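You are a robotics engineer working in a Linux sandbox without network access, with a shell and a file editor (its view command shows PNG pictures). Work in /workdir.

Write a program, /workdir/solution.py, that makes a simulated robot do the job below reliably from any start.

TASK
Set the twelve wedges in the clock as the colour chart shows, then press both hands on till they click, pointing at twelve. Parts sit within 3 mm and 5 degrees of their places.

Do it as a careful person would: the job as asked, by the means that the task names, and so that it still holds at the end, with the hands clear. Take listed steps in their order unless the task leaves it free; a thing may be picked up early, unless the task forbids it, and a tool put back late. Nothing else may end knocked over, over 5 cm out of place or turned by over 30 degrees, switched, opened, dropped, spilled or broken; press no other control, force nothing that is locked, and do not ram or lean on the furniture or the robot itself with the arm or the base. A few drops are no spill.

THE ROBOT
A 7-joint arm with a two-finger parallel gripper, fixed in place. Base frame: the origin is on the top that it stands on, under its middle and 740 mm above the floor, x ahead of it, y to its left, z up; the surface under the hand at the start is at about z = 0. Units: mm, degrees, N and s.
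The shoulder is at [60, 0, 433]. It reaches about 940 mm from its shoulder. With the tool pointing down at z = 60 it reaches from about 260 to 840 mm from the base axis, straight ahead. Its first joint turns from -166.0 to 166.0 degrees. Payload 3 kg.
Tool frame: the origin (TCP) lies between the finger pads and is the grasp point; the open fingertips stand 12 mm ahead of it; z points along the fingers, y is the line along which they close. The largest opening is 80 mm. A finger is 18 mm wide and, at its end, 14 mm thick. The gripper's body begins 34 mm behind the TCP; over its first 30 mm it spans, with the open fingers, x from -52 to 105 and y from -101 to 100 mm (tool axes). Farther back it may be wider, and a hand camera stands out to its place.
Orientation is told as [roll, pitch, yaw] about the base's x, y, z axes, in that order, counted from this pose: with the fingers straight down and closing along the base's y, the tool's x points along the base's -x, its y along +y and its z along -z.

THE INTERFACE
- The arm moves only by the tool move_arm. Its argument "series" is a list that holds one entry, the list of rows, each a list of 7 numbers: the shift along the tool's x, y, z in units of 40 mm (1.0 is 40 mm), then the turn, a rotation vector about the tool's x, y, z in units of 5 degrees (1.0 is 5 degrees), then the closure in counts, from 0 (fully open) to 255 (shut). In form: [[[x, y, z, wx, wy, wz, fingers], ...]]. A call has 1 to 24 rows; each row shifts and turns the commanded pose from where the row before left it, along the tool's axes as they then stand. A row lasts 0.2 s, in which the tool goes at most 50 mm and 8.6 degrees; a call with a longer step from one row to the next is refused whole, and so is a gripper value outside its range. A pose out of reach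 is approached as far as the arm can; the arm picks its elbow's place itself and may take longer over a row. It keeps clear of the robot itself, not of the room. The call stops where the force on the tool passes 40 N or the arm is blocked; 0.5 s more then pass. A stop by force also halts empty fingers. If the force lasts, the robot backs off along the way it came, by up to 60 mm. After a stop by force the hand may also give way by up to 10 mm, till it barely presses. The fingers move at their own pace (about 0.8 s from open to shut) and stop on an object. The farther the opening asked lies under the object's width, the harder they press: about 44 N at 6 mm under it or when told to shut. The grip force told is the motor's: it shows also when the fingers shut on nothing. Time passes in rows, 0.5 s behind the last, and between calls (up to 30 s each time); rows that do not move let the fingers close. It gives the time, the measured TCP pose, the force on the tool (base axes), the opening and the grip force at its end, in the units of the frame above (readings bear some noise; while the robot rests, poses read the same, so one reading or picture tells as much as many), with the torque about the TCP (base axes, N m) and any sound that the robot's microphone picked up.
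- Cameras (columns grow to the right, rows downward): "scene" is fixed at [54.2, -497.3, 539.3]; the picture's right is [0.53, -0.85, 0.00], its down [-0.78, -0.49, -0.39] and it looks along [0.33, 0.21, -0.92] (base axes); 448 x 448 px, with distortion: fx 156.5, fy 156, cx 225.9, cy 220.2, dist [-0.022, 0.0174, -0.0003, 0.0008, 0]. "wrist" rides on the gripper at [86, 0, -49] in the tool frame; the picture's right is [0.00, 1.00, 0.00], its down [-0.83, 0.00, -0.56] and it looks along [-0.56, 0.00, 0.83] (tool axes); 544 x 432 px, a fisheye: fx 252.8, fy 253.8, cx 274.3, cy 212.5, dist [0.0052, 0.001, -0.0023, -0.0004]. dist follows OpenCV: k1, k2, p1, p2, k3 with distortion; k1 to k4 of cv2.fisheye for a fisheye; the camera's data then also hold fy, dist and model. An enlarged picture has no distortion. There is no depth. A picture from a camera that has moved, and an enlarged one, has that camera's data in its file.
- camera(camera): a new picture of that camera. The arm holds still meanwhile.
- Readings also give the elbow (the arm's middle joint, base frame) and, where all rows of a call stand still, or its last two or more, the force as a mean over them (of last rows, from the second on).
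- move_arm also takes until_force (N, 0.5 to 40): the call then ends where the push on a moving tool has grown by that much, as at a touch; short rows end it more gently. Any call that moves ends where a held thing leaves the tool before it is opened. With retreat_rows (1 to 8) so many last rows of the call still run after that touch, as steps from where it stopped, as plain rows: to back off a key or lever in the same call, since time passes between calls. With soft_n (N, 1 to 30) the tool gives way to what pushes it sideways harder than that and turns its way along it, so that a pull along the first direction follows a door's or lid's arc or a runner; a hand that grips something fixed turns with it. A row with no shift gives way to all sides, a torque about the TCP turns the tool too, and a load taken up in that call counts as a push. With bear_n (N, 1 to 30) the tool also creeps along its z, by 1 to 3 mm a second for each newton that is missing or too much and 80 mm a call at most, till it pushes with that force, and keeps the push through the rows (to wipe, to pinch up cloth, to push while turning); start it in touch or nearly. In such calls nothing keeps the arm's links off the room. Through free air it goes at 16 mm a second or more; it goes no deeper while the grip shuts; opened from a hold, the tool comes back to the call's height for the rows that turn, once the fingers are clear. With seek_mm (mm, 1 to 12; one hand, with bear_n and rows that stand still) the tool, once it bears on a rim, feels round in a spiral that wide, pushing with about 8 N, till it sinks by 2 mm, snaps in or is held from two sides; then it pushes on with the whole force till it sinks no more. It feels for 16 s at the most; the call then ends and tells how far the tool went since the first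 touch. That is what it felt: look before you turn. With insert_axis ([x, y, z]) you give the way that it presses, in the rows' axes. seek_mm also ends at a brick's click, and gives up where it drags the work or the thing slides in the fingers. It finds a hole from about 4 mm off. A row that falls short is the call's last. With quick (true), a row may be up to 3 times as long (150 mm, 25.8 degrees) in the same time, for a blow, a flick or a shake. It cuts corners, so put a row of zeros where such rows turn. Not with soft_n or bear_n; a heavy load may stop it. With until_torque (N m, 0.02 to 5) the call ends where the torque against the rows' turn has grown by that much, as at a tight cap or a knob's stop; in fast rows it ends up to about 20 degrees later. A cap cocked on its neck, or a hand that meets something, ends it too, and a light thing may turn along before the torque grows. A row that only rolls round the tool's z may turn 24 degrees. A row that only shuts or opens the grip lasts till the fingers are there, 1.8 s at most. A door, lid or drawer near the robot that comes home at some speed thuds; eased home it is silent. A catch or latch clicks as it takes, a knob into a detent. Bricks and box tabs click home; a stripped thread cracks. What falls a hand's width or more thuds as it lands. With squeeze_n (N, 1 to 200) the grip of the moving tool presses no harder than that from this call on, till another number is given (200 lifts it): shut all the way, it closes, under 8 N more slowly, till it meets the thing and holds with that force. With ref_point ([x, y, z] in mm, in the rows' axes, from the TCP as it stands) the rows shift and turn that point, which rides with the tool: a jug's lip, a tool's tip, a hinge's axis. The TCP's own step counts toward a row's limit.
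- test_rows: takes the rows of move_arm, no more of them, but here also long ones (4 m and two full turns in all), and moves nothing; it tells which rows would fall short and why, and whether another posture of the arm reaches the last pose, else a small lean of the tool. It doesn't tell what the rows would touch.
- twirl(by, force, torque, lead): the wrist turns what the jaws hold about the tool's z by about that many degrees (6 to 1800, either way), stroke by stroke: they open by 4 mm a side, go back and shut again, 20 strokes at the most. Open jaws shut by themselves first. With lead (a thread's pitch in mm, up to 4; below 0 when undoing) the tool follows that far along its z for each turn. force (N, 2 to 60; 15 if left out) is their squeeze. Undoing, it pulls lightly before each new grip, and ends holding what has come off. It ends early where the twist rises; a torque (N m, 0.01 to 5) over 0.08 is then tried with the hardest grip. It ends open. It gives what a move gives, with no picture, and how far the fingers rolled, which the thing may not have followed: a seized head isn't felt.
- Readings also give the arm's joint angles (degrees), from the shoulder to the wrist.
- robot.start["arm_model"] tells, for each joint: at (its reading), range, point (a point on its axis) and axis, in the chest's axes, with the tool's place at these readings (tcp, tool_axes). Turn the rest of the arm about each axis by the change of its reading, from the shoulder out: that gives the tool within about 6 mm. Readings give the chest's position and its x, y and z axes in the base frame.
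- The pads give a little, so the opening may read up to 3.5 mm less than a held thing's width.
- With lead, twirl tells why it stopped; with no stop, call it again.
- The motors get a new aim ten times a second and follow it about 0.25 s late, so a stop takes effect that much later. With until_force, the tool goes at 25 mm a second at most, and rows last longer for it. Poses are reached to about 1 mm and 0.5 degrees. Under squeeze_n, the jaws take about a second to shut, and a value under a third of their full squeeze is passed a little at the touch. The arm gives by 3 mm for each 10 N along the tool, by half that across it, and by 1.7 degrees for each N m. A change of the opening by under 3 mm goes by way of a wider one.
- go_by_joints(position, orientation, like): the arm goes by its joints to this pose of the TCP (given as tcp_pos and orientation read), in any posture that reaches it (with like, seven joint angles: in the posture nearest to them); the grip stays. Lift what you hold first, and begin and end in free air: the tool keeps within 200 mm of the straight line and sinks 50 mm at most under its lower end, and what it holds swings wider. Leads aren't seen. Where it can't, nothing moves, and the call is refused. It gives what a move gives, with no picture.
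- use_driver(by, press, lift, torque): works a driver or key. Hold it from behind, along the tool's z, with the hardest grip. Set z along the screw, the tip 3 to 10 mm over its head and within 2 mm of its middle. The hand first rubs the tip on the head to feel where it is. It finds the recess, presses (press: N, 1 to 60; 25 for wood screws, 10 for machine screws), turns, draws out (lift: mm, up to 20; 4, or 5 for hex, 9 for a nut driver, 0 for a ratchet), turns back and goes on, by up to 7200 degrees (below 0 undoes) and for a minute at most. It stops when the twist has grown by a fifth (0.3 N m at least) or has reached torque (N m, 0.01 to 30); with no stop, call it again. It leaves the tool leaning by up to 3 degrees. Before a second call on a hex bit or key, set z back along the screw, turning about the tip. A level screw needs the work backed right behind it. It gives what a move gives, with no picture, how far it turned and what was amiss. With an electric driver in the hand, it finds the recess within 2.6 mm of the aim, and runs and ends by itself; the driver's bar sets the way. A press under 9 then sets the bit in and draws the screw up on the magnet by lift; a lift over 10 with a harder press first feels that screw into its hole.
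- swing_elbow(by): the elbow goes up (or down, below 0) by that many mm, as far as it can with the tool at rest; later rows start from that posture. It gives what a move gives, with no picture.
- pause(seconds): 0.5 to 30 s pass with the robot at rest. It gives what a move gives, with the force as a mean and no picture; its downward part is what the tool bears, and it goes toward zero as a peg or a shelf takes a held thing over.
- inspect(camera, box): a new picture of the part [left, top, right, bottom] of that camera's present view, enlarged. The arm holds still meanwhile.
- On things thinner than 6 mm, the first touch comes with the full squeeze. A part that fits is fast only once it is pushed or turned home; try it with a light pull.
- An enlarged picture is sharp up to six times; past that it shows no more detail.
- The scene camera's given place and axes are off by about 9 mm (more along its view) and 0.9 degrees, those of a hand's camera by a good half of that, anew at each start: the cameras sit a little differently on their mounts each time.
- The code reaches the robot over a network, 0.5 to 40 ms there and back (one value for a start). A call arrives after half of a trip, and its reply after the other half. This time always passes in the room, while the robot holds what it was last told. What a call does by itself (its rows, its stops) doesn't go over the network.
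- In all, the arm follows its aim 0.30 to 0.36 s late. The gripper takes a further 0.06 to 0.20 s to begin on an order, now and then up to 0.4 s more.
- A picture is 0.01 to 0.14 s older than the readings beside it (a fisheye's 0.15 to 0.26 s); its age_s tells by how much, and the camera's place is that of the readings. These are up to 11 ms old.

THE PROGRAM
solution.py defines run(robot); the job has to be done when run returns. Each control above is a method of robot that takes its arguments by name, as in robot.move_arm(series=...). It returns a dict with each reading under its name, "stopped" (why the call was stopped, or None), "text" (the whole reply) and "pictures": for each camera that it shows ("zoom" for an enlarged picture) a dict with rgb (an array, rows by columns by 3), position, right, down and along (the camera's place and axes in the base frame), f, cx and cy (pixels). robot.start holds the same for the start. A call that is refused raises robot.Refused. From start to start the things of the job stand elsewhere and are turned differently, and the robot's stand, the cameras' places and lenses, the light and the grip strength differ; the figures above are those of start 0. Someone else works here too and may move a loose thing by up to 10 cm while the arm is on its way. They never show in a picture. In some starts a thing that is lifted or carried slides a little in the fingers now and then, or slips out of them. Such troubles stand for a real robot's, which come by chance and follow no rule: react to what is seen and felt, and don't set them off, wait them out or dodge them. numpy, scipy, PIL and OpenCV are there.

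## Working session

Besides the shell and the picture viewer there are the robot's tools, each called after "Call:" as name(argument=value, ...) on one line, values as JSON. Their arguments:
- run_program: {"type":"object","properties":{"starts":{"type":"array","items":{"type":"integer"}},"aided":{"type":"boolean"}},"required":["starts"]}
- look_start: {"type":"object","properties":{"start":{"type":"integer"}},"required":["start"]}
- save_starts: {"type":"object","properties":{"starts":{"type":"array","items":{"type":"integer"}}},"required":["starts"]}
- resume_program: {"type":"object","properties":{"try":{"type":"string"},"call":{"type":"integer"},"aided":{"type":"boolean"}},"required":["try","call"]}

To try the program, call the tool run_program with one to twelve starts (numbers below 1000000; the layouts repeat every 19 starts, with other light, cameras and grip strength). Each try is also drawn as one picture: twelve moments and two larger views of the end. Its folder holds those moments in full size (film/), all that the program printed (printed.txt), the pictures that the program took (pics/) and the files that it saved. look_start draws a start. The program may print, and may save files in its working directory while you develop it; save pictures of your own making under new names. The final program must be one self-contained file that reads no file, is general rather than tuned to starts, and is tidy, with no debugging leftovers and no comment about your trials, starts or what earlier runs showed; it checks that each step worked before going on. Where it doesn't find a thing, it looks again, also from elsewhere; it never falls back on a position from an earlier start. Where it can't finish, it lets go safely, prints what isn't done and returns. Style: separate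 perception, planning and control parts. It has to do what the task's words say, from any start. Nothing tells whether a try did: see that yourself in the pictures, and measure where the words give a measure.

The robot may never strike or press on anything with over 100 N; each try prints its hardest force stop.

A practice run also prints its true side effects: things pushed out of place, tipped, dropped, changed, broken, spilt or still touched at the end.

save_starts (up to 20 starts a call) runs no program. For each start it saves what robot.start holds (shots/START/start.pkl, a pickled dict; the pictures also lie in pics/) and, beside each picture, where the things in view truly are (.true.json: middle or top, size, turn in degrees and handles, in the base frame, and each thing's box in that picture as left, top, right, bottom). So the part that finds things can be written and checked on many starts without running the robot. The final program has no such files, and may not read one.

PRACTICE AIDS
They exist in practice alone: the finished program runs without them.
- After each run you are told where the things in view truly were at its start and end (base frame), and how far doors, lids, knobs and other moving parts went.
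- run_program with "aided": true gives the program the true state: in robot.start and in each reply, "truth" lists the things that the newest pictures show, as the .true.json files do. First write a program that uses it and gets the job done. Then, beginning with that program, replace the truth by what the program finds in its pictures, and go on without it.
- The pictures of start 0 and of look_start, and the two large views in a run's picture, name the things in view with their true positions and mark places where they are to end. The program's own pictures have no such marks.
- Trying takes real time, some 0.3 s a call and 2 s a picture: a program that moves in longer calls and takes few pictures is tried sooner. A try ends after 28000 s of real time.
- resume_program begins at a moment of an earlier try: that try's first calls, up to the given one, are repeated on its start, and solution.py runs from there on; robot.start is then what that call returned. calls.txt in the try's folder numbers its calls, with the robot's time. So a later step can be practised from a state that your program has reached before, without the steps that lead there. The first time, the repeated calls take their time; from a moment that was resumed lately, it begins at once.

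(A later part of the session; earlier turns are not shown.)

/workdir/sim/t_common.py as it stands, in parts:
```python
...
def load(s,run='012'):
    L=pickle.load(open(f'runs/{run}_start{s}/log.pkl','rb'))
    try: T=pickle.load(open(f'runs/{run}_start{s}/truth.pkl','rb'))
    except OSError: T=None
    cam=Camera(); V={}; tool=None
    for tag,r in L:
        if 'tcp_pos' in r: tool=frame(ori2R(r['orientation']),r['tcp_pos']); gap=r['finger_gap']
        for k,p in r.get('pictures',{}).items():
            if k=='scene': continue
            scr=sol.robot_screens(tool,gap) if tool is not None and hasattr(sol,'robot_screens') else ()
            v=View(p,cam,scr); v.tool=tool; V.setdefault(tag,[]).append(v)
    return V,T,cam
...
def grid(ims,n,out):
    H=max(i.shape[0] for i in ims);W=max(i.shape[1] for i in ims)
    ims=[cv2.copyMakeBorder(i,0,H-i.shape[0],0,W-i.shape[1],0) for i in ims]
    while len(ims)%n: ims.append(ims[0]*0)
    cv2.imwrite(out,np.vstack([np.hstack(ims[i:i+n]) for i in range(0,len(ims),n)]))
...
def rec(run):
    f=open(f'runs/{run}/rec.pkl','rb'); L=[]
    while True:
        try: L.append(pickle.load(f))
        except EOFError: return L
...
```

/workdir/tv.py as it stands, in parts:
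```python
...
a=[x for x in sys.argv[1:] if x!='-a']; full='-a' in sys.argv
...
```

Call:
run_program(starts=[43,50,55,57,60,63,70,72,73,75,58,61], aided=true)

```text
start 43: the program ran to its end; ended at 827 s after 494 calls; force stops 0; side effects: none; picture: runs/031_start43/film.png
truly, at the start (base frame, mm): clock dial middle [325.0, 185.0, 25.0], turned -90.0 degrees; yellow wedge middle [239.0, -131.0, 19.0], turned 103.0 degrees; orange wedge middle [236.0, 353.0, 18.0], turned -133.0 degrees; red wedge middle [379.0, -180.0, 19.0], turned -122.0 degrees; pink wedge middle [320.0, 492.0, 19.0], turned -18.0 degrees; purple wedge middle [230.0, 533.0, 19.0], turned -97.0 degrees; blue wedge middle [356.0, 1.0, 19.0], turned -27.0 degrees; teal wedge middle [333.0, 368.0, 19.0], turned 176.0 degrees; green wedge middle [185.0, 8.0, 11.0], turned -178.0 degrees; brown wedge middle [230.0, 465.0, 19.0], turned -97.0 degrees; black wedge middle [327.0, -83.0, 19.0], turned -165.0 degrees; grey wedge middle [286.0, 606.0, 11.0], turned 173.0 degrees; white wedge middle [279.0, -198.0, 19.0], turned 51.0 degrees; hour hand middle [402.0, 462.0, 14.0], turned -30.0 degrees; minute hand middle [411.0, -91.0, 15.0], turned 135.0 degrees; wedge board middle [314.0, -103.0, 4.0], turned -81.0 degrees
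truly, at the end (base frame, mm): clock dial middle [323.0, 185.0, 25.0], turned -90.0 degrees; yellow wedge middle [406.0, 185.0, 31.0], turned -90.0 degrees; orange wedge middle [394.0, 139.0, 31.0], turned -120.0 degrees; red wedge middle [360.0, 105.0, 31.0], turned -150.0 degrees; pink wedge middle [314.0, 92.0, 31.0], turned 179.0 degrees; purple wedge middle [267.0, 104.0, 31.0], turned 150.0 degrees; blue wedge middle [233.0, 138.0, 31.0], turned 120.0 degrees; teal wedge middle [220.0, 185.0, 31.0], turned 90.0 degrees; green wedge middle [233.0, 231.0, 31.0], turned 61.0 degrees; brown wedge middle [266.0, 266.0, 31.0], turned 30.0 degrees; black wedge middle [313.0, 278.0, 31.0], turned 0.0 degrees; grey wedge middle [360.0, 266.0, 31.0], turned -30.0 degrees; white wedge middle [394.0, 231.0, 31.0], turned -60.0 degrees; hour hand middle [327.0, 185.0, 35.0], turned -90.0 degrees; minute hand middle [334.0, 185.0, 49.0], turned -90.0 degrees; wedge board middle [315.0, 465.0, 4.0], turned -90.0 degrees
Done: all parts sit within 1.0 mm and 1.1 degrees of their places; both hands clicked.
calls 494 sim 827 real 1013 cpu 118

start 50: the program ran to its end; ended at 870 s after 491 calls; force stops 0; side effects: none; picture: runs/031_start50/film.png
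truly, at the start (base frame, mm): clock dial middle [270.0, 182.0, 25.0], turned 86.0 degrees; yellow wedge middle [172.0, -143.0, 16.0], turned -59.0 degrees; orange wedge middle [225.0, 399.0, 19.0], turned 105.0 degrees; red wedge middle [341.0, -260.0, 11.0], turned -11.0 degrees; pink wedge middle [308.0, 514.0, 19.0], turned -15.0 degrees; purple wedge middle [236.0, 591.0, 19.0], turned -20.0 degrees; blue wedge middle [310.0, -18.0, 19.0], turned -93.0 degrees; teal wedge middle [301.0, 410.0, 19.0], turned -102.0 degrees; green wedge middle [178.0, -36.0, 16.0], turned -83.0 degrees; brown wedge middle [233.0, 523.0, 19.0], turned 131.0 degrees; black wedge middle [293.0, -101.0, 19.0], turned 70.0 degrees; grey wedge middle [310.0, 599.0, 17.0], turned 24.0 degrees; white wedge middle [150.0, -246.0, 11.0], turned 49.0 degrees; hour hand middle [423.0, 428.0, 14.0], turned -36.0 degrees; minute hand middle [383.0, -115.0, 15.0], turned -52.0 degrees; colour chart middle [590.0, 405.0, 133.0], turned -90.0 degrees
truly, at the end (base frame, mm): clock dial middle [269.0, 183.0, 25.0], turned 86.0 degrees; yellow wedge middle [186.0, 190.0, 31.0], turned 86.0 degrees; orange wedge middle [202.0, 234.0, 31.0], turned 55.0 degrees; red wedge middle [239.0, 266.0, 31.0], turned 26.0 degrees; pink wedge middle [286.0, 275.0, 31.0], turned -4.0 degrees; purple wedge middle [331.0, 259.0, 31.0], turned -35.0 degrees; blue wedge middle [362.0, 223.0, 31.0], turned -65.0 degrees; teal wedge middle [371.0, 175.0, 31.0], turned -94.0 degrees; green wedge middle [356.0, 130.0, 31.0], turned -124.0 degrees; brown wedge middle [319.0, 99.0, 31.0], turned -154.0 degrees; black wedge middle [272.0, 90.0, 31.0], turned 176.0 degrees; grey wedge middle [226.0, 106.0, 31.0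], turned 146.0 degrees; white wedge middle [195.0, 141.0, 31.0], turned 115.0 degrees; hour hand middle [265.0, 183.0, 35.0], turned 85.0 degrees; minute hand middle [259.0, 184.0, 49.0], turned 86.0 degrees; wedge board middle [314.0, -86.0, 4.0], turned -91.0 degrees
Done: all parts sit within 0.7 mm and 0.7 degrees of their places; both hands clicked.
calls 491 sim 870 real 1031 cpu 139

start 55: the program ran to its end; ended at 624 s after 359 calls; force stops 0; side effects: none; picture: runs/031_start55/film.png
truly, at the start (base frame, mm): clock dial middle [297.0, -422.0, 25.0], turned -99.0 degrees; yellow wedge middle [241.0, -702.0, 19.0], turned -91.0 degrees; orange wedge middle [254.0, -201.0, 19.0], turned -117.0 degrees; red wedge middle [325.0, -798.0, 19.0], turned 11.0 degrees; pink wedge middle [307.0, -134.0, 19.0], turned -93.0 degrees; purple wedge middle [270.0, 31.0, 11.0], turned -64.0 degrees; blue wedge middle [328.0, -643.0, 19.0], turned -98.0 degrees; teal wedge middle [357.0, -213.0, 19.0], turned -156.0 degrees; green wedge middle [137.0, -636.0, 11.0], turned 71.0 degrees; brown wedge middle [227.0, -135.0, 19.0], turned -97.0 degrees; black wedge middle [336.0, -708.0, 19.0], turned 2.0 degrees; grey wedge middle [345.0, -14.0, 16.0], turned -128.0 degrees; white wedge middle [131.0, -714.0, 11.0], turned 65.0 degrees; hour hand middle [411.0, -106.0, 14.0], turned -7.0 degrees; minute hand middle [421.0, -715.0, 15.0], turned -111.0 degrees; colour chart middle [584.0, -263.0, 133.0], turned -93.0 degrees
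truly, at the end (base frame, mm): clock dial middle [296.0, -421.0, 25.0], turned -99.0 degrees; yellow wedge middle [378.0, -434.0, 31.0], turned -99.0 degrees; orange wedge middle [359.0, -478.0, 31.0], turned -129.0 degrees; red wedge middle [320.0, -507.0, 31.0], turned -159.0 degrees; pink wedge middle [272.0, -511.0, 31.0], turned 171.0 degrees; purple wedge middle [228.0, -491.0, 31.0], turned 141.0 degrees; blue wedge middle [200.0, -453.0, 31.0], turned 110.0 degrees; teal wedge middle [194.0, -405.0, 31.0], turned 81.0 degrees; green wedge middle [214.0, -361.0, 31.0], turned 51.0 degrees; brown wedge middle [253.0, -333.0, 31.0], turned 21.0 degrees; black wedge middle [301.0, -328.0, 31.0], turned -9.0 degrees; grey wedge middle [345.0, -347.0, 31.0], turned -39.0 degrees; white wedge middle [373.0, -386.0, 31.0], turned -69.0 degrees; hour hand middle [300.0, -422.0, 35.0], turned -100.0 degrees; minute hand middle [306.0, -423.0, 49.0], turned -99.0 degrees; colour chart middle [584.0, -263.0, 133.0], turned -93.0 degrees
Done: all parts sit within 0.7 mm and 1.0 degrees of their places; both hands clicked.
calls 359 sim 624 real 768 cpu 83

start 57: the program ran to its end; ended at 706 s after 417 calls; force stops 0; side effects: none; picture: runs/031_start57/film.png
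truly, at the start (base frame, mm): clock dial middle [310.0, -214.0, 25.0], turned -96.0 degrees; yellow wedge middle [179.0, -529.0, 16.0], turned -5.0 degrees; orange wedge middle [266.0, -15.0, 19.0], turned 151.0 degrees; red wedge middle [328.0, -636.0, 11.0], turned 90.0 degrees; pink wedge middle [317.0, 77.0, 19.0], turned -86.0 degrees; purple wedge middle [234.0, 191.0, 15.0], turned 173.0 degrees; blue wedge middle [310.0, -427.0, 19.0], turned -92.0 degrees; teal wedge middle [368.0, 3.0, 19.0], turned 126.0 degrees; green wedge middle [145.0, -429.0, 11.0], turned 147.0 degrees; brown wedge middle [246.0, 96.0, 19.0], turned 128.0 degrees; black wedge middle [299.0, -502.0, 19.0], turned -32.0 degrees; grey wedge middle [308.0, 144.0, 19.0], turned -80.0 degrees; white wedge middle [100.0, -612.0, 11.0], turned -99.0 degrees; hour hand middle [371.0, 123.0, 14.0], turned 125.0 degrees; minute hand middle [373.0, -559.0, 15.0], turned -151.0 degrees; wedge board middle [315.0, -495.0, 4.0], turned -90.0 degrees
truly, at the end (base frame, mm): clock dial middle [309.0, -212.0, 25.0], turned -97.0 degrees; yellow wedge middle [392.0, -221.0, 31.0], turned -96.0 degrees; orange wedge middle [374.0, -266.0, 31.0], turned -127.0 degrees; red wedge middle [336.0, -296.0, 31.0], turned -156.0 degrees; pink wedge middle [288.0, -303.0, 31.0], turned 173.0 degrees; purple wedge middle [244.0, -285.0, 31.0], turned 144.0 degrees; blue wedge middle [214.0, -247.0, 31.0], turned 114.0 degrees; teal wedge middle [206.0, -200.0, 31.0], turned 83.0 degrees; green wedge middle [224.0, -155.0, 31.0], turned 53.0 degrees; brown wedge middle [262.0, -125.0, 31.0], turned 23.0 degrees; black wedge middle [310.0, -118.0, 31.0], turned -7.0 degrees; grey wedge middle [354.0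, -135.0, 31.0], turned -37.0 degrees; white wedge middle [385.0, -173.0, 31.0], turned -66.0 degrees; hour hand middle [313.0, -212.0, 35.0], turned -98.0 degrees; minute hand middle [319.0, -213.0, 49.0], turned -97.0 degrees; colour chart middle [595.0, -74.0, 133.0], turned -88.0 degrees
Done: all parts sit within 0.7 mm and 1.3 degrees of their places; both hands clicked.
calls 417 sim 706 real 835 cpu 79

start 60: the program ran to its end; ended at 779 s after 488 calls; force stops 0; side effects: none; picture: runs/031_start60/film.png
truly, at the start (base frame, mm): clock dial middle [353.0, 193.0, 25.0], turned -141.0 degrees; yellow wedge middle [220.0, -131.0, 19.0], turned 117.0 degrees; orange wedge middle [583.0, 249.0, 19.0], turned -129.0 degrees; red wedge middle [368.0, -347.0, 11.0], turned 162.0 degrees; pink wedge middle [688.0, 242.0, 19.0], turned -138.0 degrees; purple wedge middle [758.0, 398.0, 11.0], turned -19.0 degrees; blue wedge middle [373.0, -125.0, 19.0], turned -132.0 degrees; teal wedge middle [661.0, 163.0, 19.0], turned 88.0 degrees; green wedge middle [335.0, -68.0, 19.0], turned 166.0 degrees; brown wedge middle [631.0, 297.0, 19.0], turned -141.0 degrees; black wedge middle [293.0, -145.0, 19.0], turned -127.0 degrees; grey wedge middle [787.0, 323.0, 14.0], turned 79.0 degrees; white wedge middle [243.0, -318.0, 11.0], turned 19.0 degrees; hour hand middle [764.0, 234.0, 14.0], turned -49.0 degrees; minute hand middle [549.0, -235.0, 7.0], turned 54.0 degrees; colour chart middle [805.0, 1.0, 133.0], turned -132.0 degrees
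truly, at the end (base frame, mm): clock dial middle [352.0, 194.0, 25.0], turned -141.0 degrees; yellow wedge middle [404.0, 130.0, 31.0], turned -141.0 degrees; orange wedge middle [360.0, 110.0, 31.0], turned -171.0 degrees; red wedge middle [312.0, 115.0, 31.0], turned 159.0 degrees; pink wedge middle [273.0, 143.0, 31.0], turned 129.0 degrees; purple wedge middle [253.0, 187.0, 31.0], turned 99.0 degrees; blue wedge middle [258.0, 235.0, 31.0], turned 69.0 degrees; teal wedge middle [287.0, 274.0, 31.0], turned 39.0 degrees; green wedge middle [331.0, 294.0, 31.0], turned 9.0 degrees; brown wedge middle [379.0, 288.0, 31.0], turned -21.0 degrees; black wedge middle [417.0, 261.0, 31.0], turned -51.0 degrees; grey wedge middle [437.0, 216.0, 31.0], turned -81.0 degrees; white wedge middle [432.0, 168.0, 31.0], turned -112.0 degrees; hour hand middle [354.0, 191.0, 35.0], turned -142.0 degrees; minute hand middle [358.0, 186.0, 49.0], turned -141.0 degrees
Done: all parts sit within 0.7 mm and 0.8 degrees of their places; both hands clicked.
calls 488 sim 779 real 879 cpu 75

start 63: the program ran to its end; ended at 770 s after 468 calls; force stops 0; side effects: none; picture: runs/031_start63/film.png
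truly, at the start (base frame, mm): clock dial middle [238.0, 299.0, 25.0], turned -91.0 degrees; yellow wedge middle [290.0, 27.0, 19.0], turned 125.0 degrees; orange wedge middle [239.0, 467.0, 19.0], turned -94.0 degrees; red wedge middle [377.0, -118.0, 16.0], turned -154.0 degrees; pink wedge middle [378.0, 569.0, 19.0], turned 101.0 degrees; purple wedge middle [205.0, 727.0, 11.0], turned -50.0 degrees; blue wedge middle [362.0, 94.0, 19.0], turned 104.0 degrees; teal wedge middle [380.0, 497.0, 19.0], turned 79.0 degrees; green wedge middle [215.0, 80.0, 19.0], turned -54.0 degrees; brown wedge middle [279.0, 553.0, 19.0], turned -111.0 degrees; black wedge middle [376.0, 5.0, 19.0], turned -4.0 degrees; grey wedge middle [334.0, 666.0, 19.0], turned 142.0 degrees; white wedge middle [208.0, -166.0, 11.0], turned 57.0 degrees; hour hand middle [450.0, 559.0, 12.0], turned 73.0 degrees; minute hand middle [484.0, -14.0, 7.0], turned 23.0 degrees; colour chart middle [590.0, 505.0, 133.0], turned -90.0 degrees
truly, at the end (base frame, mm): clock dial middle [237.0, 300.0, 25.0], turned -92.0 degrees; yellow wedge middle [320.0, 298.0, 31.0], turned -92.0 degrees; orange wedge middle [306.0, 252.0, 31.0], turned -121.0 degrees; red wedge middle [271.0, 218.0, 31.0], turned -152.0 degrees; pink wedge middle [224.0, 207.0, 31.0], turned 178.0 degrees; purple wedge middle [178.0, 221.0, 31.0], turned 149.0 degrees; blue wedge middle [145.0, 256.0, 31.0], turned 119.0 degrees; teal wedge middle [134.0, 302.0, 31.0], turned 88.0 degrees; green wedge middle [147.0, 348.0, 31.0], turned 58.0 degrees; brown wedge middle [182.0, 381.0, 31.0], turned 28.0 degrees; black wedge middle [229.0, 393.0, 31.0], turned -2.0 degrees; grey wedge middle [275.0, 379.0, 31.0], turned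 -31.0 degrees; white wedge middle [309.0, 345.0, 31.0], turned -62.0 degrees; hour hand middle [240.0, 300.0, 35.0], turned -91.0 degrees; minute hand middle [247.0, 300.0, 50.0], turned -92.0 degrees; wedge board middle [315.0, 565.0, 4.0], turned -90.0 degrees
Done: all parts sit within 1.6 mm and 3.9 degrees of their places; both hands clicked.
calls 468 sim 770 real 896 cpu 86

start 70: the program ran to its end; ended at 751 s after 428 calls; force stops 0; side effects: none; picture: runs/031_start70/film.png
truly, at the start (base frame, mm): clock dial middle [265.0, -210.0, 25.0], turned 89.0 degrees; yellow wedge middle [321.0, -564.0, 19.0], turned 97.0 degrees; orange wedge middle [255.0, -1.0, 19.0], turned -2.0 degrees; red wedge middle [374.0, -656.0, 11.0], turned -62.0 degrees; pink wedge middle [330.0, 61.0, 19.0], turned 78.0 degrees; purple wedge middle [370.0, 258.0, 11.0], turned -172.0 degrees; blue wedge middle [339.0, -380.0, 16.0], turned -112.0 degrees; teal wedge middle [353.0, -13.0, 19.0], turned 90.0 degrees; green wedge middle [247.0, -425.0, 19.0], turned -98.0 degrees; brown wedge middle [251.0, 102.0, 19.0], turned -17.0 degrees; black wedge middle [356.0, -478.0, 19.0], turned 139.0 degrees; grey wedge middle [385.0, 195.0, 11.0], turned 97.0 degrees; white wedge middle [123.0, -589.0, 11.0], turned -145.0 degrees; hour hand middle [409.0, 118.0, 14.0], turned 16.0 degrees; minute hand middle [425.0, -562.0, 15.0], turned -178.0 degrees; wedge board middle [331.0, -494.0, 4.0], turned -91.0 degrees
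truly, at the end (base frame, mm): clock dial middle [266.0, -210.0, 25.0], turned 89.0 degrees; yellow wedge middle [183.0, -208.0, 31.0], turned 89.0 degrees; orange wedge middle [196.0, -162.0, 31.0], turned 59.0 degrees; red wedge middle [231.0, -129.0, 31.0], turned 29.0 degrees; pink wedge middle [278.0, -117.0, 31.0], turned -2.0 degrees; purple wedge middle [325.0, -131.0, 31.0], turned -31.0 degrees; blue wedge middle [357.0, -166.0, 31.0], turned -61.0 degrees; teal wedge middle [368.0, -213.0, 31.0], turned -92.0 degrees; green wedge middle [355.0, -259.0, 31.0], turned -122.0 degrees; brown wedge middle [320.0, -292.0, 31.0], turned -152.0 degrees; black wedge middle [274.0, -304.0, 31.0], turned 178.0 degrees; grey wedge middle [227.0, -290.0, 31.0], turned 148.0 degrees; white wedge middle [193.0, -255.0, 31.0], turned 119.0 degrees; hour hand middle [262.0, -210.0, 35.0], turned 88.0 degrees; minute hand middle [255.0, -209.0, 49.0], turned 87.0 degrees; wedge board middle [331.0, -494.0, 4.0], turned -91.0 degrees
Done: all parts sit within 0.9 mm and 1.3 degrees of their places; both hands clicked.
calls 428 sim 751 real 913 cpu 122

start 72: the program ran to its end; ended at 922 s after 525 calls; force stops 0; side effects: none; picture: runs/031_start72/film.png
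truly, at the start (base frame, mm): clock dial middle [320.0, 189.0, 25.0], turned -93.0 degrees; yellow wedge middle [216.0, -110.0, 19.0], turned 3.0 degrees; orange wedge middle [229.0, 431.0, 19.0], turned 95.0 degrees; red wedge middle [425.0, -263.0, 11.0], turned -143.0 degrees; pink wedge middle [290.0, 518.0, 19.0], turned -119.0 degrees; purple wedge middle [137.0, 620.0, 11.0], turned -171.0 degrees; blue wedge middle [282.0, -45.0, 19.0], turned -92.0 degrees; teal wedge middle [339.0, 407.0, 19.0], turned 68.0 degrees; green wedge middle [219.0, -7.0, 19.0], turned 138.0 degrees; brown wedge middle [211.0, 509.0, 19.0], turned 62.0 degrees; black wedge middle [288.0, -149.0, 19.0], turned 135.0 degrees; grey wedge middle [357.0, 538.0, 19.0], turned -21.0 degrees; white wedge middle [184.0, -202.0, 19.0], turned -131.0 degrees; hour hand middle [418.0, 502.0, 14.0], turned 165.0 degrees; minute hand middle [387.0, -105.0, 15.0], turned 142.0 degrees; colour chart middle [583.0, 390.0, 133.0], turned -89.0 degrees
truly, at the end (base frame, mm): clock dial middle [319.0, 189.0, 25.0], turned -93.0 degrees; yellow wedge middle [401.0, 184.0, 31.0], turned -93.0 degrees; orange wedge middle [387.0, 139.0, 31.0], turned -123.0 degrees; red wedge middle [351.0, 107.0, 31.0], turned -153.0 degrees; pink wedge middle [304.0, 97.0, 31.0], turned 177.0 degrees; purple wedge middle [258.0, 111.0, 31.0], turned 147.0 degrees; blue wedge middle [226.0, 147.0, 31.0], turned 117.0 degrees; teal wedge middle [216.0, 193.0, 31.0], turned 87.0 degrees; green wedge middle [230.0, 240.0, 31.0], turned 57.0 degrees; brown wedge middle [266.0, 272.0, 31.0], turned 27.0 degrees; black wedge middle [313.0, 282.0, 31.0], turned -3.0 degrees; grey wedge middle [359.0, 267.0, 31.0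], turned -33.0 degrees; white wedge middle [391.0, 232.0, 31.0], turned -63.0 degrees; hour hand middle [322.0, 188.0, 35.0], turned -93.0 degrees; minute hand middle [329.0, 188.0, 49.0], turned -93.0 degrees; wedge board middle [303.0, 475.0, 4.0], turned -87.0 degrees
The wedge 11 slipped out of the fingers.
Done: all parts sit within 1.2 mm and 4.0 degrees of their places; both hands clicked.
calls 525 sim 922 real 1066 cpu 123

start 73: the program ran to its end; ended at 929 s after 526 calls; force stops 0; side effects: none; picture: runs/031_start73/film.png
truly, at the start (base frame, mm): clock dial middle [324.0, 192.0, 25.0], turned -90.0 degrees; yellow wedge middle [207.0, -139.0, 19.0], turned -61.0 degrees; orange wedge middle [209.0, 392.0, 19.0], turned -90.0 degrees; red wedge middle [308.0, -220.0, 15.0], turned 27.0 degrees; pink wedge middle [294.0, 453.0, 19.0], turned -98.0 degrees; purple wedge middle [220.0, 528.0, 19.0], turned -102.0 degrees; blue wedge middle [349.0, 1.0, 19.0], turned -109.0 degrees; teal wedge middle [289.0, 386.0, 19.0], turned -96.0 degrees; green wedge middle [190.0, 3.0, 19.0], turned -151.0 degrees; brown wedge middle [215.0, 460.0, 19.0], turned -102.0 degrees; black wedge middle [310.0, -95.0, 19.0], turned -82.0 degrees; grey wedge middle [255.0, 645.0, 11.0], turned -141.0 degrees; white wedge middle [226.0, -246.0, 11.0], turned -100.0 degrees; hour hand middle [346.0, 394.0, 14.0], turned 166.0 degrees; minute hand middle [533.0, -120.0, 7.0], turned -127.0 degrees; wedge board middle [315.0, -95.0, 4.0], turned -90.0 degrees
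truly, at the end (base frame, mm): clock dial middle [322.0, 191.0, 25.0], turned -90.0 degrees; yellow wedge middle [404.0, 191.0, 31.0], turned -90.0 degrees; orange wedge middle [392.0, 145.0, 31.0], turned -121.0 degrees; red wedge middle [357.0, 111.0, 31.0], turned -150.0 degrees; pink wedge middle [311.0, 98.0, 31.0], turned 180.0 degrees; purple wedge middle [264.0, 111.0, 31.0], turned 149.0 degrees; blue wedge middle [230.0, 146.0, 31.0], turned 120.0 degrees; teal wedge middle [218.0, 192.0, 31.0], turned 90.0 degrees; green wedge middle [231.0, 239.0, 31.0], turned 60.0 degrees; brown wedge middle [266.0, 272.0, 31.0], turned 30.0 degrees; black wedge middle [312.0, 284.0, 31.0], turned 0.0 degrees; grey wedge middle [359.0, 271.0, 31.0], turned -30.0 degrees; white wedge middle [392.0, 237.0, 31.0], turned -61.0 degrees; hour hand middle [325.0, 191.0, 35.0], turned -91.0 degrees; minute hand middle [332.0, 191.0, 49.0], turned -91.0 degrees; wedge board middle [315.0, -95.0, 4.0], turned -90.0 degrees
The wedge 4 slipped out of the fingers.
Done: all parts sit within 0.7 mm and 1.0 degrees of their places; both hands clicked.
calls 526 sim 929 real 1066 cpu 121

start 75: the program ran to its end; ended at 1018 s after 621 calls; force stops 0; side effects: none; picture: runs/031_start75/film.png
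truly, at the start (base frame, mm): clock dial middle [313.0, 174.0, 25.0], turned -90.0 degrees; yellow wedge middle [178.0, -80.0, 16.0], turned -66.0 degrees; orange wedge middle [225.0, 396.0, 19.0], turned -83.0 degrees; red wedge middle [334.0, -243.0, 11.0], turned -12.0 degrees; pink wedge middle [303.0, 427.0, 19.0], turned -158.0 degrees; purple wedge middle [254.0, 614.0, 11.0], turned 83.0 degrees; blue wedge middle [382.0, -16.0, 19.0], turned 162.0 degrees; teal wedge middle [317.0, 355.0, 18.0], turned 164.0 degrees; green wedge middle [247.0, -27.0, 19.0], turned -22.0 degrees; brown wedge middle [225.0, 509.0, 19.0], turned 7.0 degrees; black wedge middle [315.0, -128.0, 19.0], turned 151.0 degrees; grey wedge middle [354.0, 601.0, 11.0], turned 163.0 degrees; white wedge middle [220.0, -241.0, 11.0], turned -99.0 degrees; hour hand middle [412.0, 536.0, 14.0], turned -127.0 degrees; minute hand middle [405.0, -112.0, 15.0], turned -22.0 degrees; wedge board middle [308.0, 467.0, 4.0], turned -88.0 degrees
truly, at the end (base frame, mm): clock dial middle [312.0, 173.0, 25.0], turned -89.0 degrees; yellow wedge middle [394.0, 175.0, 31.0], turned -89.0 degrees; orange wedge middle [382.0, 127.0, 31.0], turned -119.0 degrees; red wedge middle [349.0, 93.0, 31.0], turned -149.0 degrees; pink wedge middle [303.0, 80.0, 31.0], turned -179.0 degrees; purple wedge middle [256.0, 92.0, 31.0], turned 151.0 degrees; blue wedge middle [222.0, 125.0, 31.0], turned 121.0 degrees; teal wedge middle [209.0, 172.0, 31.0], turned 91.0 degrees; green wedge middle [220.0, 219.0, 31.0], turned 61.0 degrees; brown wedge middle [254.0, 253.0, 31.0], turned 31.0 degrees; black wedge middle [301.0, 266.0, 31.0], turned 1.0 degrees; grey wedge middle [347.0, 254.0, 31.0],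 turned -29.0 degrees; white wedge middle [381.0, 221.0, 31.0], turned -60.0 degrees; hour hand middle [315.0, 173.0, 35.0], turned -89.0 degrees; minute hand middle [322.0, 173.0, 49.0], turned -89.0 degrees; wedge board middle [315.0, -95.0, 4.0], turned -90.0 degrees
The wedge 2 slipped out of the fingers.
Done: all parts sit within 0.8 mm and 1.1 degrees of their places; both hands clicked.
calls 621 sim 1018 real 1168 cpu 125

start 58: the program ran to its end; ended at 805 s after 458 calls; force stops 0; side effects: none; picture: runs/031_start58/film.png
truly, at the start (base frame, mm): clock dial middle [246.0, 299.0, 25.0], turned 0.0 degrees; yellow wedge middle [205.0, 0.0, 19.0], turned 174.0 degrees; orange wedge middle [230.0, 497.0, 19.0], turned -85.0 degrees; red wedge middle [340.0, -92.0, 19.0], turned -18.0 degrees; pink wedge middle [317.0, 556.0, 19.0], turned -34.0 degrees; purple wedge middle [252.0, 750.0, 11.0], turned -118.0 degrees; blue wedge middle [309.0, 110.0, 19.0], turned 147.0 degrees; teal wedge middle [310.0, 497.0, 19.0], turned -91.0 degrees; green wedge middle [213.0, 97.0, 19.0], turned 35.0 degrees; brown wedge middle [230.0, 599.0, 19.0], turned 40.0 degrees; black wedge middle [310.0, 5.0, 19.0], turned -82.0 degrees; grey wedge middle [344.0, 702.0, 11.0], turned 118.0 degrees; white wedge middle [233.0, -174.0, 11.0], turned 72.0 degrees; hour hand middle [422.0, 615.0, 14.0], turned 154.0 degrees; minute hand middle [450.0, -6.0, 15.0], turned -108.0 degrees; wedge board middle [315.0, 565.0, 4.0], turned -90.0 degrees
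truly, at the end (base frame, mm): clock dial middle [244.0, 299.0, 25.0], turned -1.0 degrees; yellow wedge middle [246.0, 382.0, 31.0], turned -1.0 degrees; orange wedge middle [291.0, 368.0, 31.0], turned -31.0 degrees; red wedge middle [325.0, 334.0, 31.0], turned -61.0 degrees; pink wedge middle [337.0, 287.0, 31.0], turned -91.0 degrees; purple wedge middle [323.0, 241.0, 31.0], turned -121.0 degrees; blue wedge middle [289.0, 208.0, 31.0], turned -151.0 degrees; teal wedge middle [243.0, 196.0, 31.0], turned 179.0 degrees; green wedge middle [196.0, 209.0, 31.0], turned 149.0 degrees; brown wedge middle [162.0, 244.0, 31.0], turned 119.0 degrees; black wedge middle [151.0, 290.0, 31.0], turned 89.0 degrees; grey wedge middle [164.0, 336.0, 31.0], turned 59.0 degrees; white wedge middle [199.0, 370.0, 31.0], turned 29.0 degrees; hour hand middle [244.0, 303.0, 35.0], turned -1.0 degrees; minute hand middle [244.0, 309.0, 49.0], turned -1.0 degrees; wedge board middle [315.0, 565.0, 4.0], turned -90.0 degrees
Done: all parts sit within 0.7 mm and 1.0 degrees of their places; both hands clicked.
calls 458 sim 805 real 966 cpu 121

start 61: the program ran to its end; ended at 1802 s after 1112 calls; force stops 0; side effects: none; picture: runs/031_start61/film.png
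truly, at the start (base frame, mm): clock dial middle [292.0, 276.0, 25.0], turned -80.0 degrees; yellow wedge middle [243.0, 3.0, 19.0], turned -85.0 degrees; orange wedge middle [230.0, 508.0, 19.0], turned -86.0 degrees; red wedge middle [353.0, -84.0, 19.0], turned 8.0 degrees; pink wedge middle [346.0, 578.0, 19.0], turned 171.0 degrees; purple wedge middle [246.0, 674.0, 19.0], turned 87.0 degrees; blue wedge middle [376.0, 65.0, 19.0], turned 123.0 degrees; teal wedge middle [323.0, 481.0, 19.0], turned -18.0 degrees; green wedge middle [196.0, 65.0, 17.0], turned -62.0 degrees; brown wedge middle [231.0, 576.0, 19.0], turned -98.0 degrees; black wedge middle [327.0, -11.0, 19.0], turned -56.0 degrees; grey wedge middle [415.0, 621.0, 19.0], turned -20.0 degrees; white wedge middle [344.0, -156.0, 11.0], turned 105.0 degrees; hour hand middle [444.0, 540.0, 13.0], turned 90.0 degrees; minute hand middle [589.0, 7.0, 7.0], turned 151.0 degrees; wedge board middle [328.0, 4.0, 4.0], turned -89.0 degrees
truly, at the end (base frame, mm): clock dial middle [291.0, 276.0, 25.0], turned -80.0 degrees; yellow wedge middle [373.0, 291.0, 31.0], turned -80.0 degrees; orange wedge middle [369.0, 242.0, 31.0], turned -110.0 degrees; red wedge middle [342.0, 204.0, 31.0], turned -139.0 degrees; pink wedge middle [298.0, 182.0, 31.0], turned -170.0 degrees; purple wedge middle [250.0, 187.0, 31.0], turned 160.0 degrees; blue wedge middle [211.0, 214.0, 31.0], turned 130.0 degrees; teal wedge middle [190.0, 258.0, 31.0], turned 100.0 degrees; green wedge middle [195.0, 306.0, 31.0], turned 70.0 degrees; brown wedge middle [221.0, 345.0, 31.0], turned 40.0 degrees; black wedge middle [265.0, 366.0, 31.0], turned 10.0 degrees; grey wedge middle [313.0, 362.0, 31.0], turned -20.0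 degrees; white wedge middle [353.0, 335.0, 31.0], turned -50.0 degrees; hour hand middle [295.0, 277.0, 35.0], turned -80.0 degrees; minute hand middle [419.0, 59.0, 15.0], turned -96.0 degrees; wedge board middle [328.0, 4.0, 4.0], turned -89.0 degrees
The wedge 8 slipped out of the fingers.
The hour hand slipped out of the fingers.
Not done: minute hand not in place.
calls 1112 sim 1802 real 1886 cpu 263
```

```bash
cd /workdir
python tv.py 031_start61 | awk '$1>440' | cut -c1-170 | head -150
```

```text
441 wedge 2 (w44 open64 lean0 at[353. -84. 30.]) c7
452 <fit_held Fit(0.96,39) d[-0.01 0.03 2.81 0. -0.07 -0.] OK
460 wedge 3 (w44 open64 lean0 at[346. 579. 30.]) c1 OK
478 wedge 4 (w44 open64 lean0 at[245. 674. 30.]) c9
488 !REFUSED go_by_joints it found no way there; nothing moved
495 <lower_into err[-0.4 0.73 6.78] rot[0. 0.02 -0.01] lean0
498 <feel_for_opening True OK
506 wedge 6 (w44 open64 lean8 at[324. 480. 32.]) c16 OK
525 wedge 8 (w44 open64 lean0 at[230. 576. 30.]) c10
533 ~go_by_joints the held thing left the tool; the commanded pose is now the measured o [239.9, 484.3, 82.2] F[-0.2, 0.6, -0.5]
533 >back_off
536 >examine [239.9 484.3 82.2] 190 <found wed.87
545 >examine [239.9 484.3 82.2] 260 <found 
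569 >examine [231. 512.] 110 35 <found wed.80
579 wedge 1 (w44 open64 lean0 at[229. 508. 30.]) c11 OK
597 wedge 8 (w44 open64 lean0 at[236. 559. 30.]) c10 OK
614 wedge 9 (w44 open64 lean7 at[327. -13. 32.]) c18 OK
631 wedge 10 (w44 open64 lean0 at[415. 621. 30.]) c12
644 <lower_into err[0.13 0.74 5.57] rot[0. -0.05 0.16] lean0
648 <feel_for_opening True OK
653 wedge 11 (w44 open64 lean0 at[344. -156. 22.]) c13 OK
670 wedge 12 (w36 open56 lean30 at[256. 4. 30.]) c70
682 <fit_held Fit(0.81,37) d[0.01 0.04 0.55 0.05 0.01 0.11]
689 <fit_dial Fit(0.79,22) d[0.18 0.37 0. -0.1] OK
690 >examine [282.2 273.8 -0.] 150 <found 
699 wedge 8 (w44 open64 lean3 at[220. 343. 44.]) c11 OK
718 >examine [281.1 274.4 -0.] 150 <found 
727 hour hand (w18 open38 lean3 at[456. 541. 20.]) c30
734 ~move_arm stopped in row 7: the held thing left the tool; the commanded pose is [455.7, 540.0, 84.4] F[-1.0, 0.4, 1.3]
734 >back_off
737 >examine [455.7 540. 84.4] 190 <found hou.84
746 hour hand (w18 open38 lean26 at[455. 539. 21.]) SHIFT c40
754 >lay_down
756 <fit_held Fit(0.82,27) d[0. -0.06 -1.23 -0.17 0. 0.18]
760 >examine [240.7 520.3 13.9] 190 <found hou.68 hou.95
769 hour hand (w18 open38 lean0 at[240. 519. 23.]) c9
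779 <fit_dial Fit(0.79,69) d[-0.45 -0.61 0. 0.17]
782 ~move_arm stopped in row 12: touch ['heard: snap'] [281.6, 274.2, 43.5] F[-1.3, 0.0, -1.2]
786 <fit_dial Fit(0.77,39) d[0.21 0.1 0. -0.05] OK
786 minute hand (w18 open38 lean4 at[598. 25. 17.]) c24
793 >back_off
798 <fit_held Fit(0.43,57) d[0. -0.02 -1.42 0.04 0.03 -0.13]
798 >lay_down
800 <fit_held Fit(0.43,57) d[0. -0.02 -1.42 0.04 0.03 -0.14]
804 >examine [400.2 60.8 13.8] 190 <found 
813 >examine [400.2 60.8 13.8] 260 <found 
837 >examine [399. 62.] 110 35 <found 
847 >examine [281.3 274.5] 120.0 35 <found 
857 !REFUSED go_by_joints it found no way there; nothing moved
859 !REFUSED go_by_joints it found no way there; nothing moved
861 !REFUSED go_by_joints it found no way there; nothing moved
863 !REFUSED go_by_joints it found no way there; nothing moved
882 >examine [399. 62.] 110 -35 <found 
892 >examine [281.1 274.6] 120.0 -35 <found 
902 >examine [281.7 274.2 -0.] 150 <found 
926 >examine [402. 62.] 110 35 <found 
936 >examine [281.2 274.7] 120.0 35 <found 
946 !REFUSED go_by_joints it found no way there; nothing moved
948 !REFUSED go_by_joints it found no way there; nothing moved
950 !REFUSED go_by_joints it found no way there; nothing moved
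952 !REFUSED go_by_joints it found no way there; nothing moved
971 >examine [402. 62.] 110 -35 <found 
981 >examine [281.2 274.5] 120.0 -35 <found 
990 >examine [281.6 274.3 -0.] 150 <found 
1014 >examine [399. 62.] 110 35 <found 
1024 >examine [281.2 274.5] 120.0 35 <found 
1034 !REFUSED go_by_joints it found no way there; nothing moved
1036 !REFUSED go_by_joints it found no way there; nothing moved
1038 !REFUSED go_by_joints it found no way there; nothing moved
1040 !REFUSED go_by_joints it found no way there; nothing moved
1059 >examine [399. 62.] 110 -35 <found 
1069 >examine [319.5 281.3] 159.12 -35 <found 
1078 >examine [281.8 274.3 -0.] 150 <found 
1102 >examine [399. 62.] 110 35 <found min.90
1112 end
```

```bash
cd /workdir && cut -c1-220 v/sim_dial.log; cut -c1-200 v/sim_part.log | tail -5
```

```text
12 True 59s shift12[30 w44 l33 t8 up1.0] 12s[60 23>22] 11s[77 30>30] shift7[76 w36 l46 t8 up1.0] 1 3 4 5 6 7 8 9 10 2s[66 0>0] h m
   12 6 0 dial [280. 181.]->[217. 218.] False 46s 4 5 6 7 8 9[28 22>22] 2s[66 0>0] STUCK wedge 10
   12 6 1 dial [280. 181.]->[186. 200.] False 45s 9[34 30>30] 4 5 6 7 8 2s[65 8>7] STUCK wedge 10
   12 9 1 dial [280. 181.]->[229. 215.] False 35s 7 8 9[28 22>22] 2s[66 0>0] STUCK wedge 10
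   12 12 0 dial [280. 181.]->[223. 214.] False 17s 2s[66 0>0] STUCK wedge 10
   12 12 1 dial [280. 181.]->[204. 164.] False 14s 2s[79 30>30] STUCK wedge 10
== layout 12 bad 5 of 12
5 True 28s 6s[48 8>8] 5[45 30>30] shift7[45 w44 l45 t1 up1.0] 1 2 3 4 7 8 9 10 11 12 h m
   5 0 0 dial [315. 185.]->[251. 179.] False 87s 6s[64 30>30] 4[36 37>38] shift7[54 w44 l44 t1 up1.0] 7[29 30>30] 1 2 3 8 9 10 11 12 STUCK wedge 5
   5 0 1 dial [315. 185.]->[280. 135.] False 215s 5s[81 30>30] 6s[74 23>23] 1 2 3 4 8 9 10 11 12 STUCK wedge 7
   5 3 0 dial [315. 185.]->[225. 225.] False 112s 2 3 7 8 10 11 12 drag1[l6 [-92.  25.]] 9 1[28 10>8] STUCK wedge 4
== layout 5 bad 3 of 10
14 True 49s 5s[61 30>30] shift6[10 w44 l8 t0 up1.0] 6s[72 0>0] shift7[58 w44 l53 t7 up1.0] shift12[37 w44 l40 t0 up1.0] 1 2 3 7 8 9 10 4 12 11[39 30>30] h m
   14 0 0 dial [296. 180.]->[219. 196.] False 132s shift7[77 w44 l52 t8 up1.0] 7 shift12[37 w44 l47 t8 up1.0] 1 2 3 8 9 10 12 11[41 30>30] STUCK wedge 4,wedge 5,wedge 6
   14 0 1 dial [296. 180.]->[236. 225.] False 131s 6[30 15>37] shift7[52 w44 l52 t7 up1.0] shift12[37 w44 l40 t0 up1.0] 1 2 3 7 8 9 10 12 11[40 30>30] STUCK wedge 4,wedge 5
   14 3 0 dial [296. 180.]->[204. 202.] False 52s shift7[56 w44 l51 t9 up1.0] 7 shift12[37 w44 l47 t8 up1.0] 1 2 3 8 9 10 12 11[41 30>30] STUCK wedge 4
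   14 3 1 dial [296. 180.]->[229. 158.] False 49s shift7[59 w44 l51 t9 up1.0] 7[44 45>45] shift12[37 w44 l47 t8 up1.0] 1 2 3 8 9 10 12 11[40 30>30] STUCK wedge 4
   14 6 1 dial [296. 180.]->[219. 197.] False 46s 7 2 3 8 9 10 12 11[41 30>30] STUCK wedge 4
   14 9 0 dial [296. 180.]->[229. 152.] False 41s 8 9 10 12 11[40 30>30] STUCK wedge 4
   14 9 1 dial [296. 180.]->[230. 148.] False 35s 8[29 15>15] 9 10 12 11[40 30>30] STUCK wedge 4
   14 12 0 dial [296. 180.]->[229. 197.] False 18s 12 11[40 30>30] STUCK wedge 4
== layout 14 bad 8 of 12
16 True 46s 6s[57 0>0] 5[36 30>30] shift7[24 w44 l45 t0 up1.0] 12[29 8>7] 1 3 4 7 8 9 10 11 2s[61 18>8] h m
   16 0 0 dial [315. 191.]->[249. 162.] False 91s 6s[69 30>30] 4[35 37>37] 12 1 3 8 9 10 11 2s[70 26>15] STUCK wedge 7,wedge 5
   4 1 0 wedge 7 at [129. 137.  11.] True 75s drag7[l56 [ 22. -27.]] drag7[l54 [43. 25.]] shift7[70 w36 l28 t2 up1.0] 1 2 3 4 6 7 8 9 10 11 12s[70 30>30] h[30 2>23] m
   4 1 3 wedge 7 at [139. 145.  11.] True 39s drag7[l52 [ 64. -11.]] shift7[70 w36 l29 t2 up1.0] 1 2 3 4 6 7 8 9 10 11 12s[70 30>30] h[30 2>23] m
   4 1 4 wedge 7 at [145. 105.  11.] True 38s drag7[l53 [56. 32.]] shift7[70 w34 l28 t2 up1.0] 1 2 3 4 6 7 8 9 10 11 12s[70 30>30] h[30 2>23] m
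== layout 4 bad 0 of 70
18 True 40s 5s[56 0>0] 6s[72 9>22] 12s[80 25>37] 1 3 4 7 8 9 10 11 2s[56 0>0] h m
```

```bash
cd /workdir && python tv.py 031_start61 786 812 -a | cut -c1-200; cat > t_pics.py <<'EOF'
"""python t_pics.py RUN n n ..: the pictures of those calls (or the next picture) -> v/a.png"""
from t_common import *
import sys
L=rec(sys.argv[1]); ims=[]
for n in map(int,sys.argv[2:]):
    while L[n][0] not in('inspect','camera'): n+=1
    p=L[n][2]['pictures']; p=p.get('zoom') or p['wrist']; im=np.ascontiguousarray(np.asarray(p['rgb'],np.uint8)[...,::-1])
    cv2.putText(im,str(n),(5,20),0,.7,(0,0,255),2); ims.append(im)
grid(ims,3,'v/a.png')
EOF
python t_pics.py 031_start61 787 797 806 809 811 840; cat t_moves.py
```

```text
786 <fit_dial Fit(0.77,39) d[0.21 0.1 0. -0.05]
786 <check_seated hour hand fitted=True [-0.34 -0.02 0.02 0. -0.06 -0.02]
786 <next_step minute hand seat=True cost 24
786 >pick_up minute hand Pick(w18 open38 lean4 at[598. 25. 17.])
790 <fit_resting Fit(0.89,77) d[0.66 -0.28 0.6 -4.1 1.46 0.91] z-0.0
792 <shut True gap 17.1 for 18.0
793 <pick_up True
793 >back_off
795 <back_off True
798 <fit_held Fit(0.43,57) d[0. -0.02 -1.42 0.04 0.03 -0.13]
798 >lay_down
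800 <fit_held Fit(0.43,57) d[0. -0.02 -1.42 0.04 0.03 -0.14]
802 ~move_arm stopped in row 11: touch [398.7, 61.4, 24.9] F[0.2, 0.2, 0.4]
804 >look_for_lost [400.2 60.8 13.8]
804 >examine [400.2 60.8 13.8] 190
"""jumps in true places while not held"""
from t_common import *
import sys,glob,os
for run in sys.argv[1:]:
    L=rec(run); last={}; out=[]
    for n,(name,k,r) in enumerate(L):
        if not isinstance(r,dict): continue
        if 'tcp_pos' in r: tcp=np.array(r['tcp_pos']); gap=r['finger_gap']
        for t in r.get('truth',[]):
            if 'centre' not in t or 'board' in t['name']: continue
            c=np.array(t['centre'],float); nm=t['name']
            touched=last.get(nm,(0,0,0,False))[3]
            if nm in last and np.linalg.norm(c-last[nm][0])>6 and not touched and np.linalg.norm(c-tcp)>30:
                out.append(f"{nm} {last[nm][1]}->{n} {last[nm][0].round()}y{last[nm][2]}->{c.round()}y{t.get('yaw')} d{np.linalg.norm(c-last[nm][0]):.0f}")
            last[nm]=(c,n,t.get('yaw'),np.linalg.norm(c-tcp)<30)
        for nm in last:
            if np.linalg.norm(last[nm][0]-tcp)<30: last[nm]=last[nm][:3]+(True,)
    print(run,*out,sep='\n   ')
```

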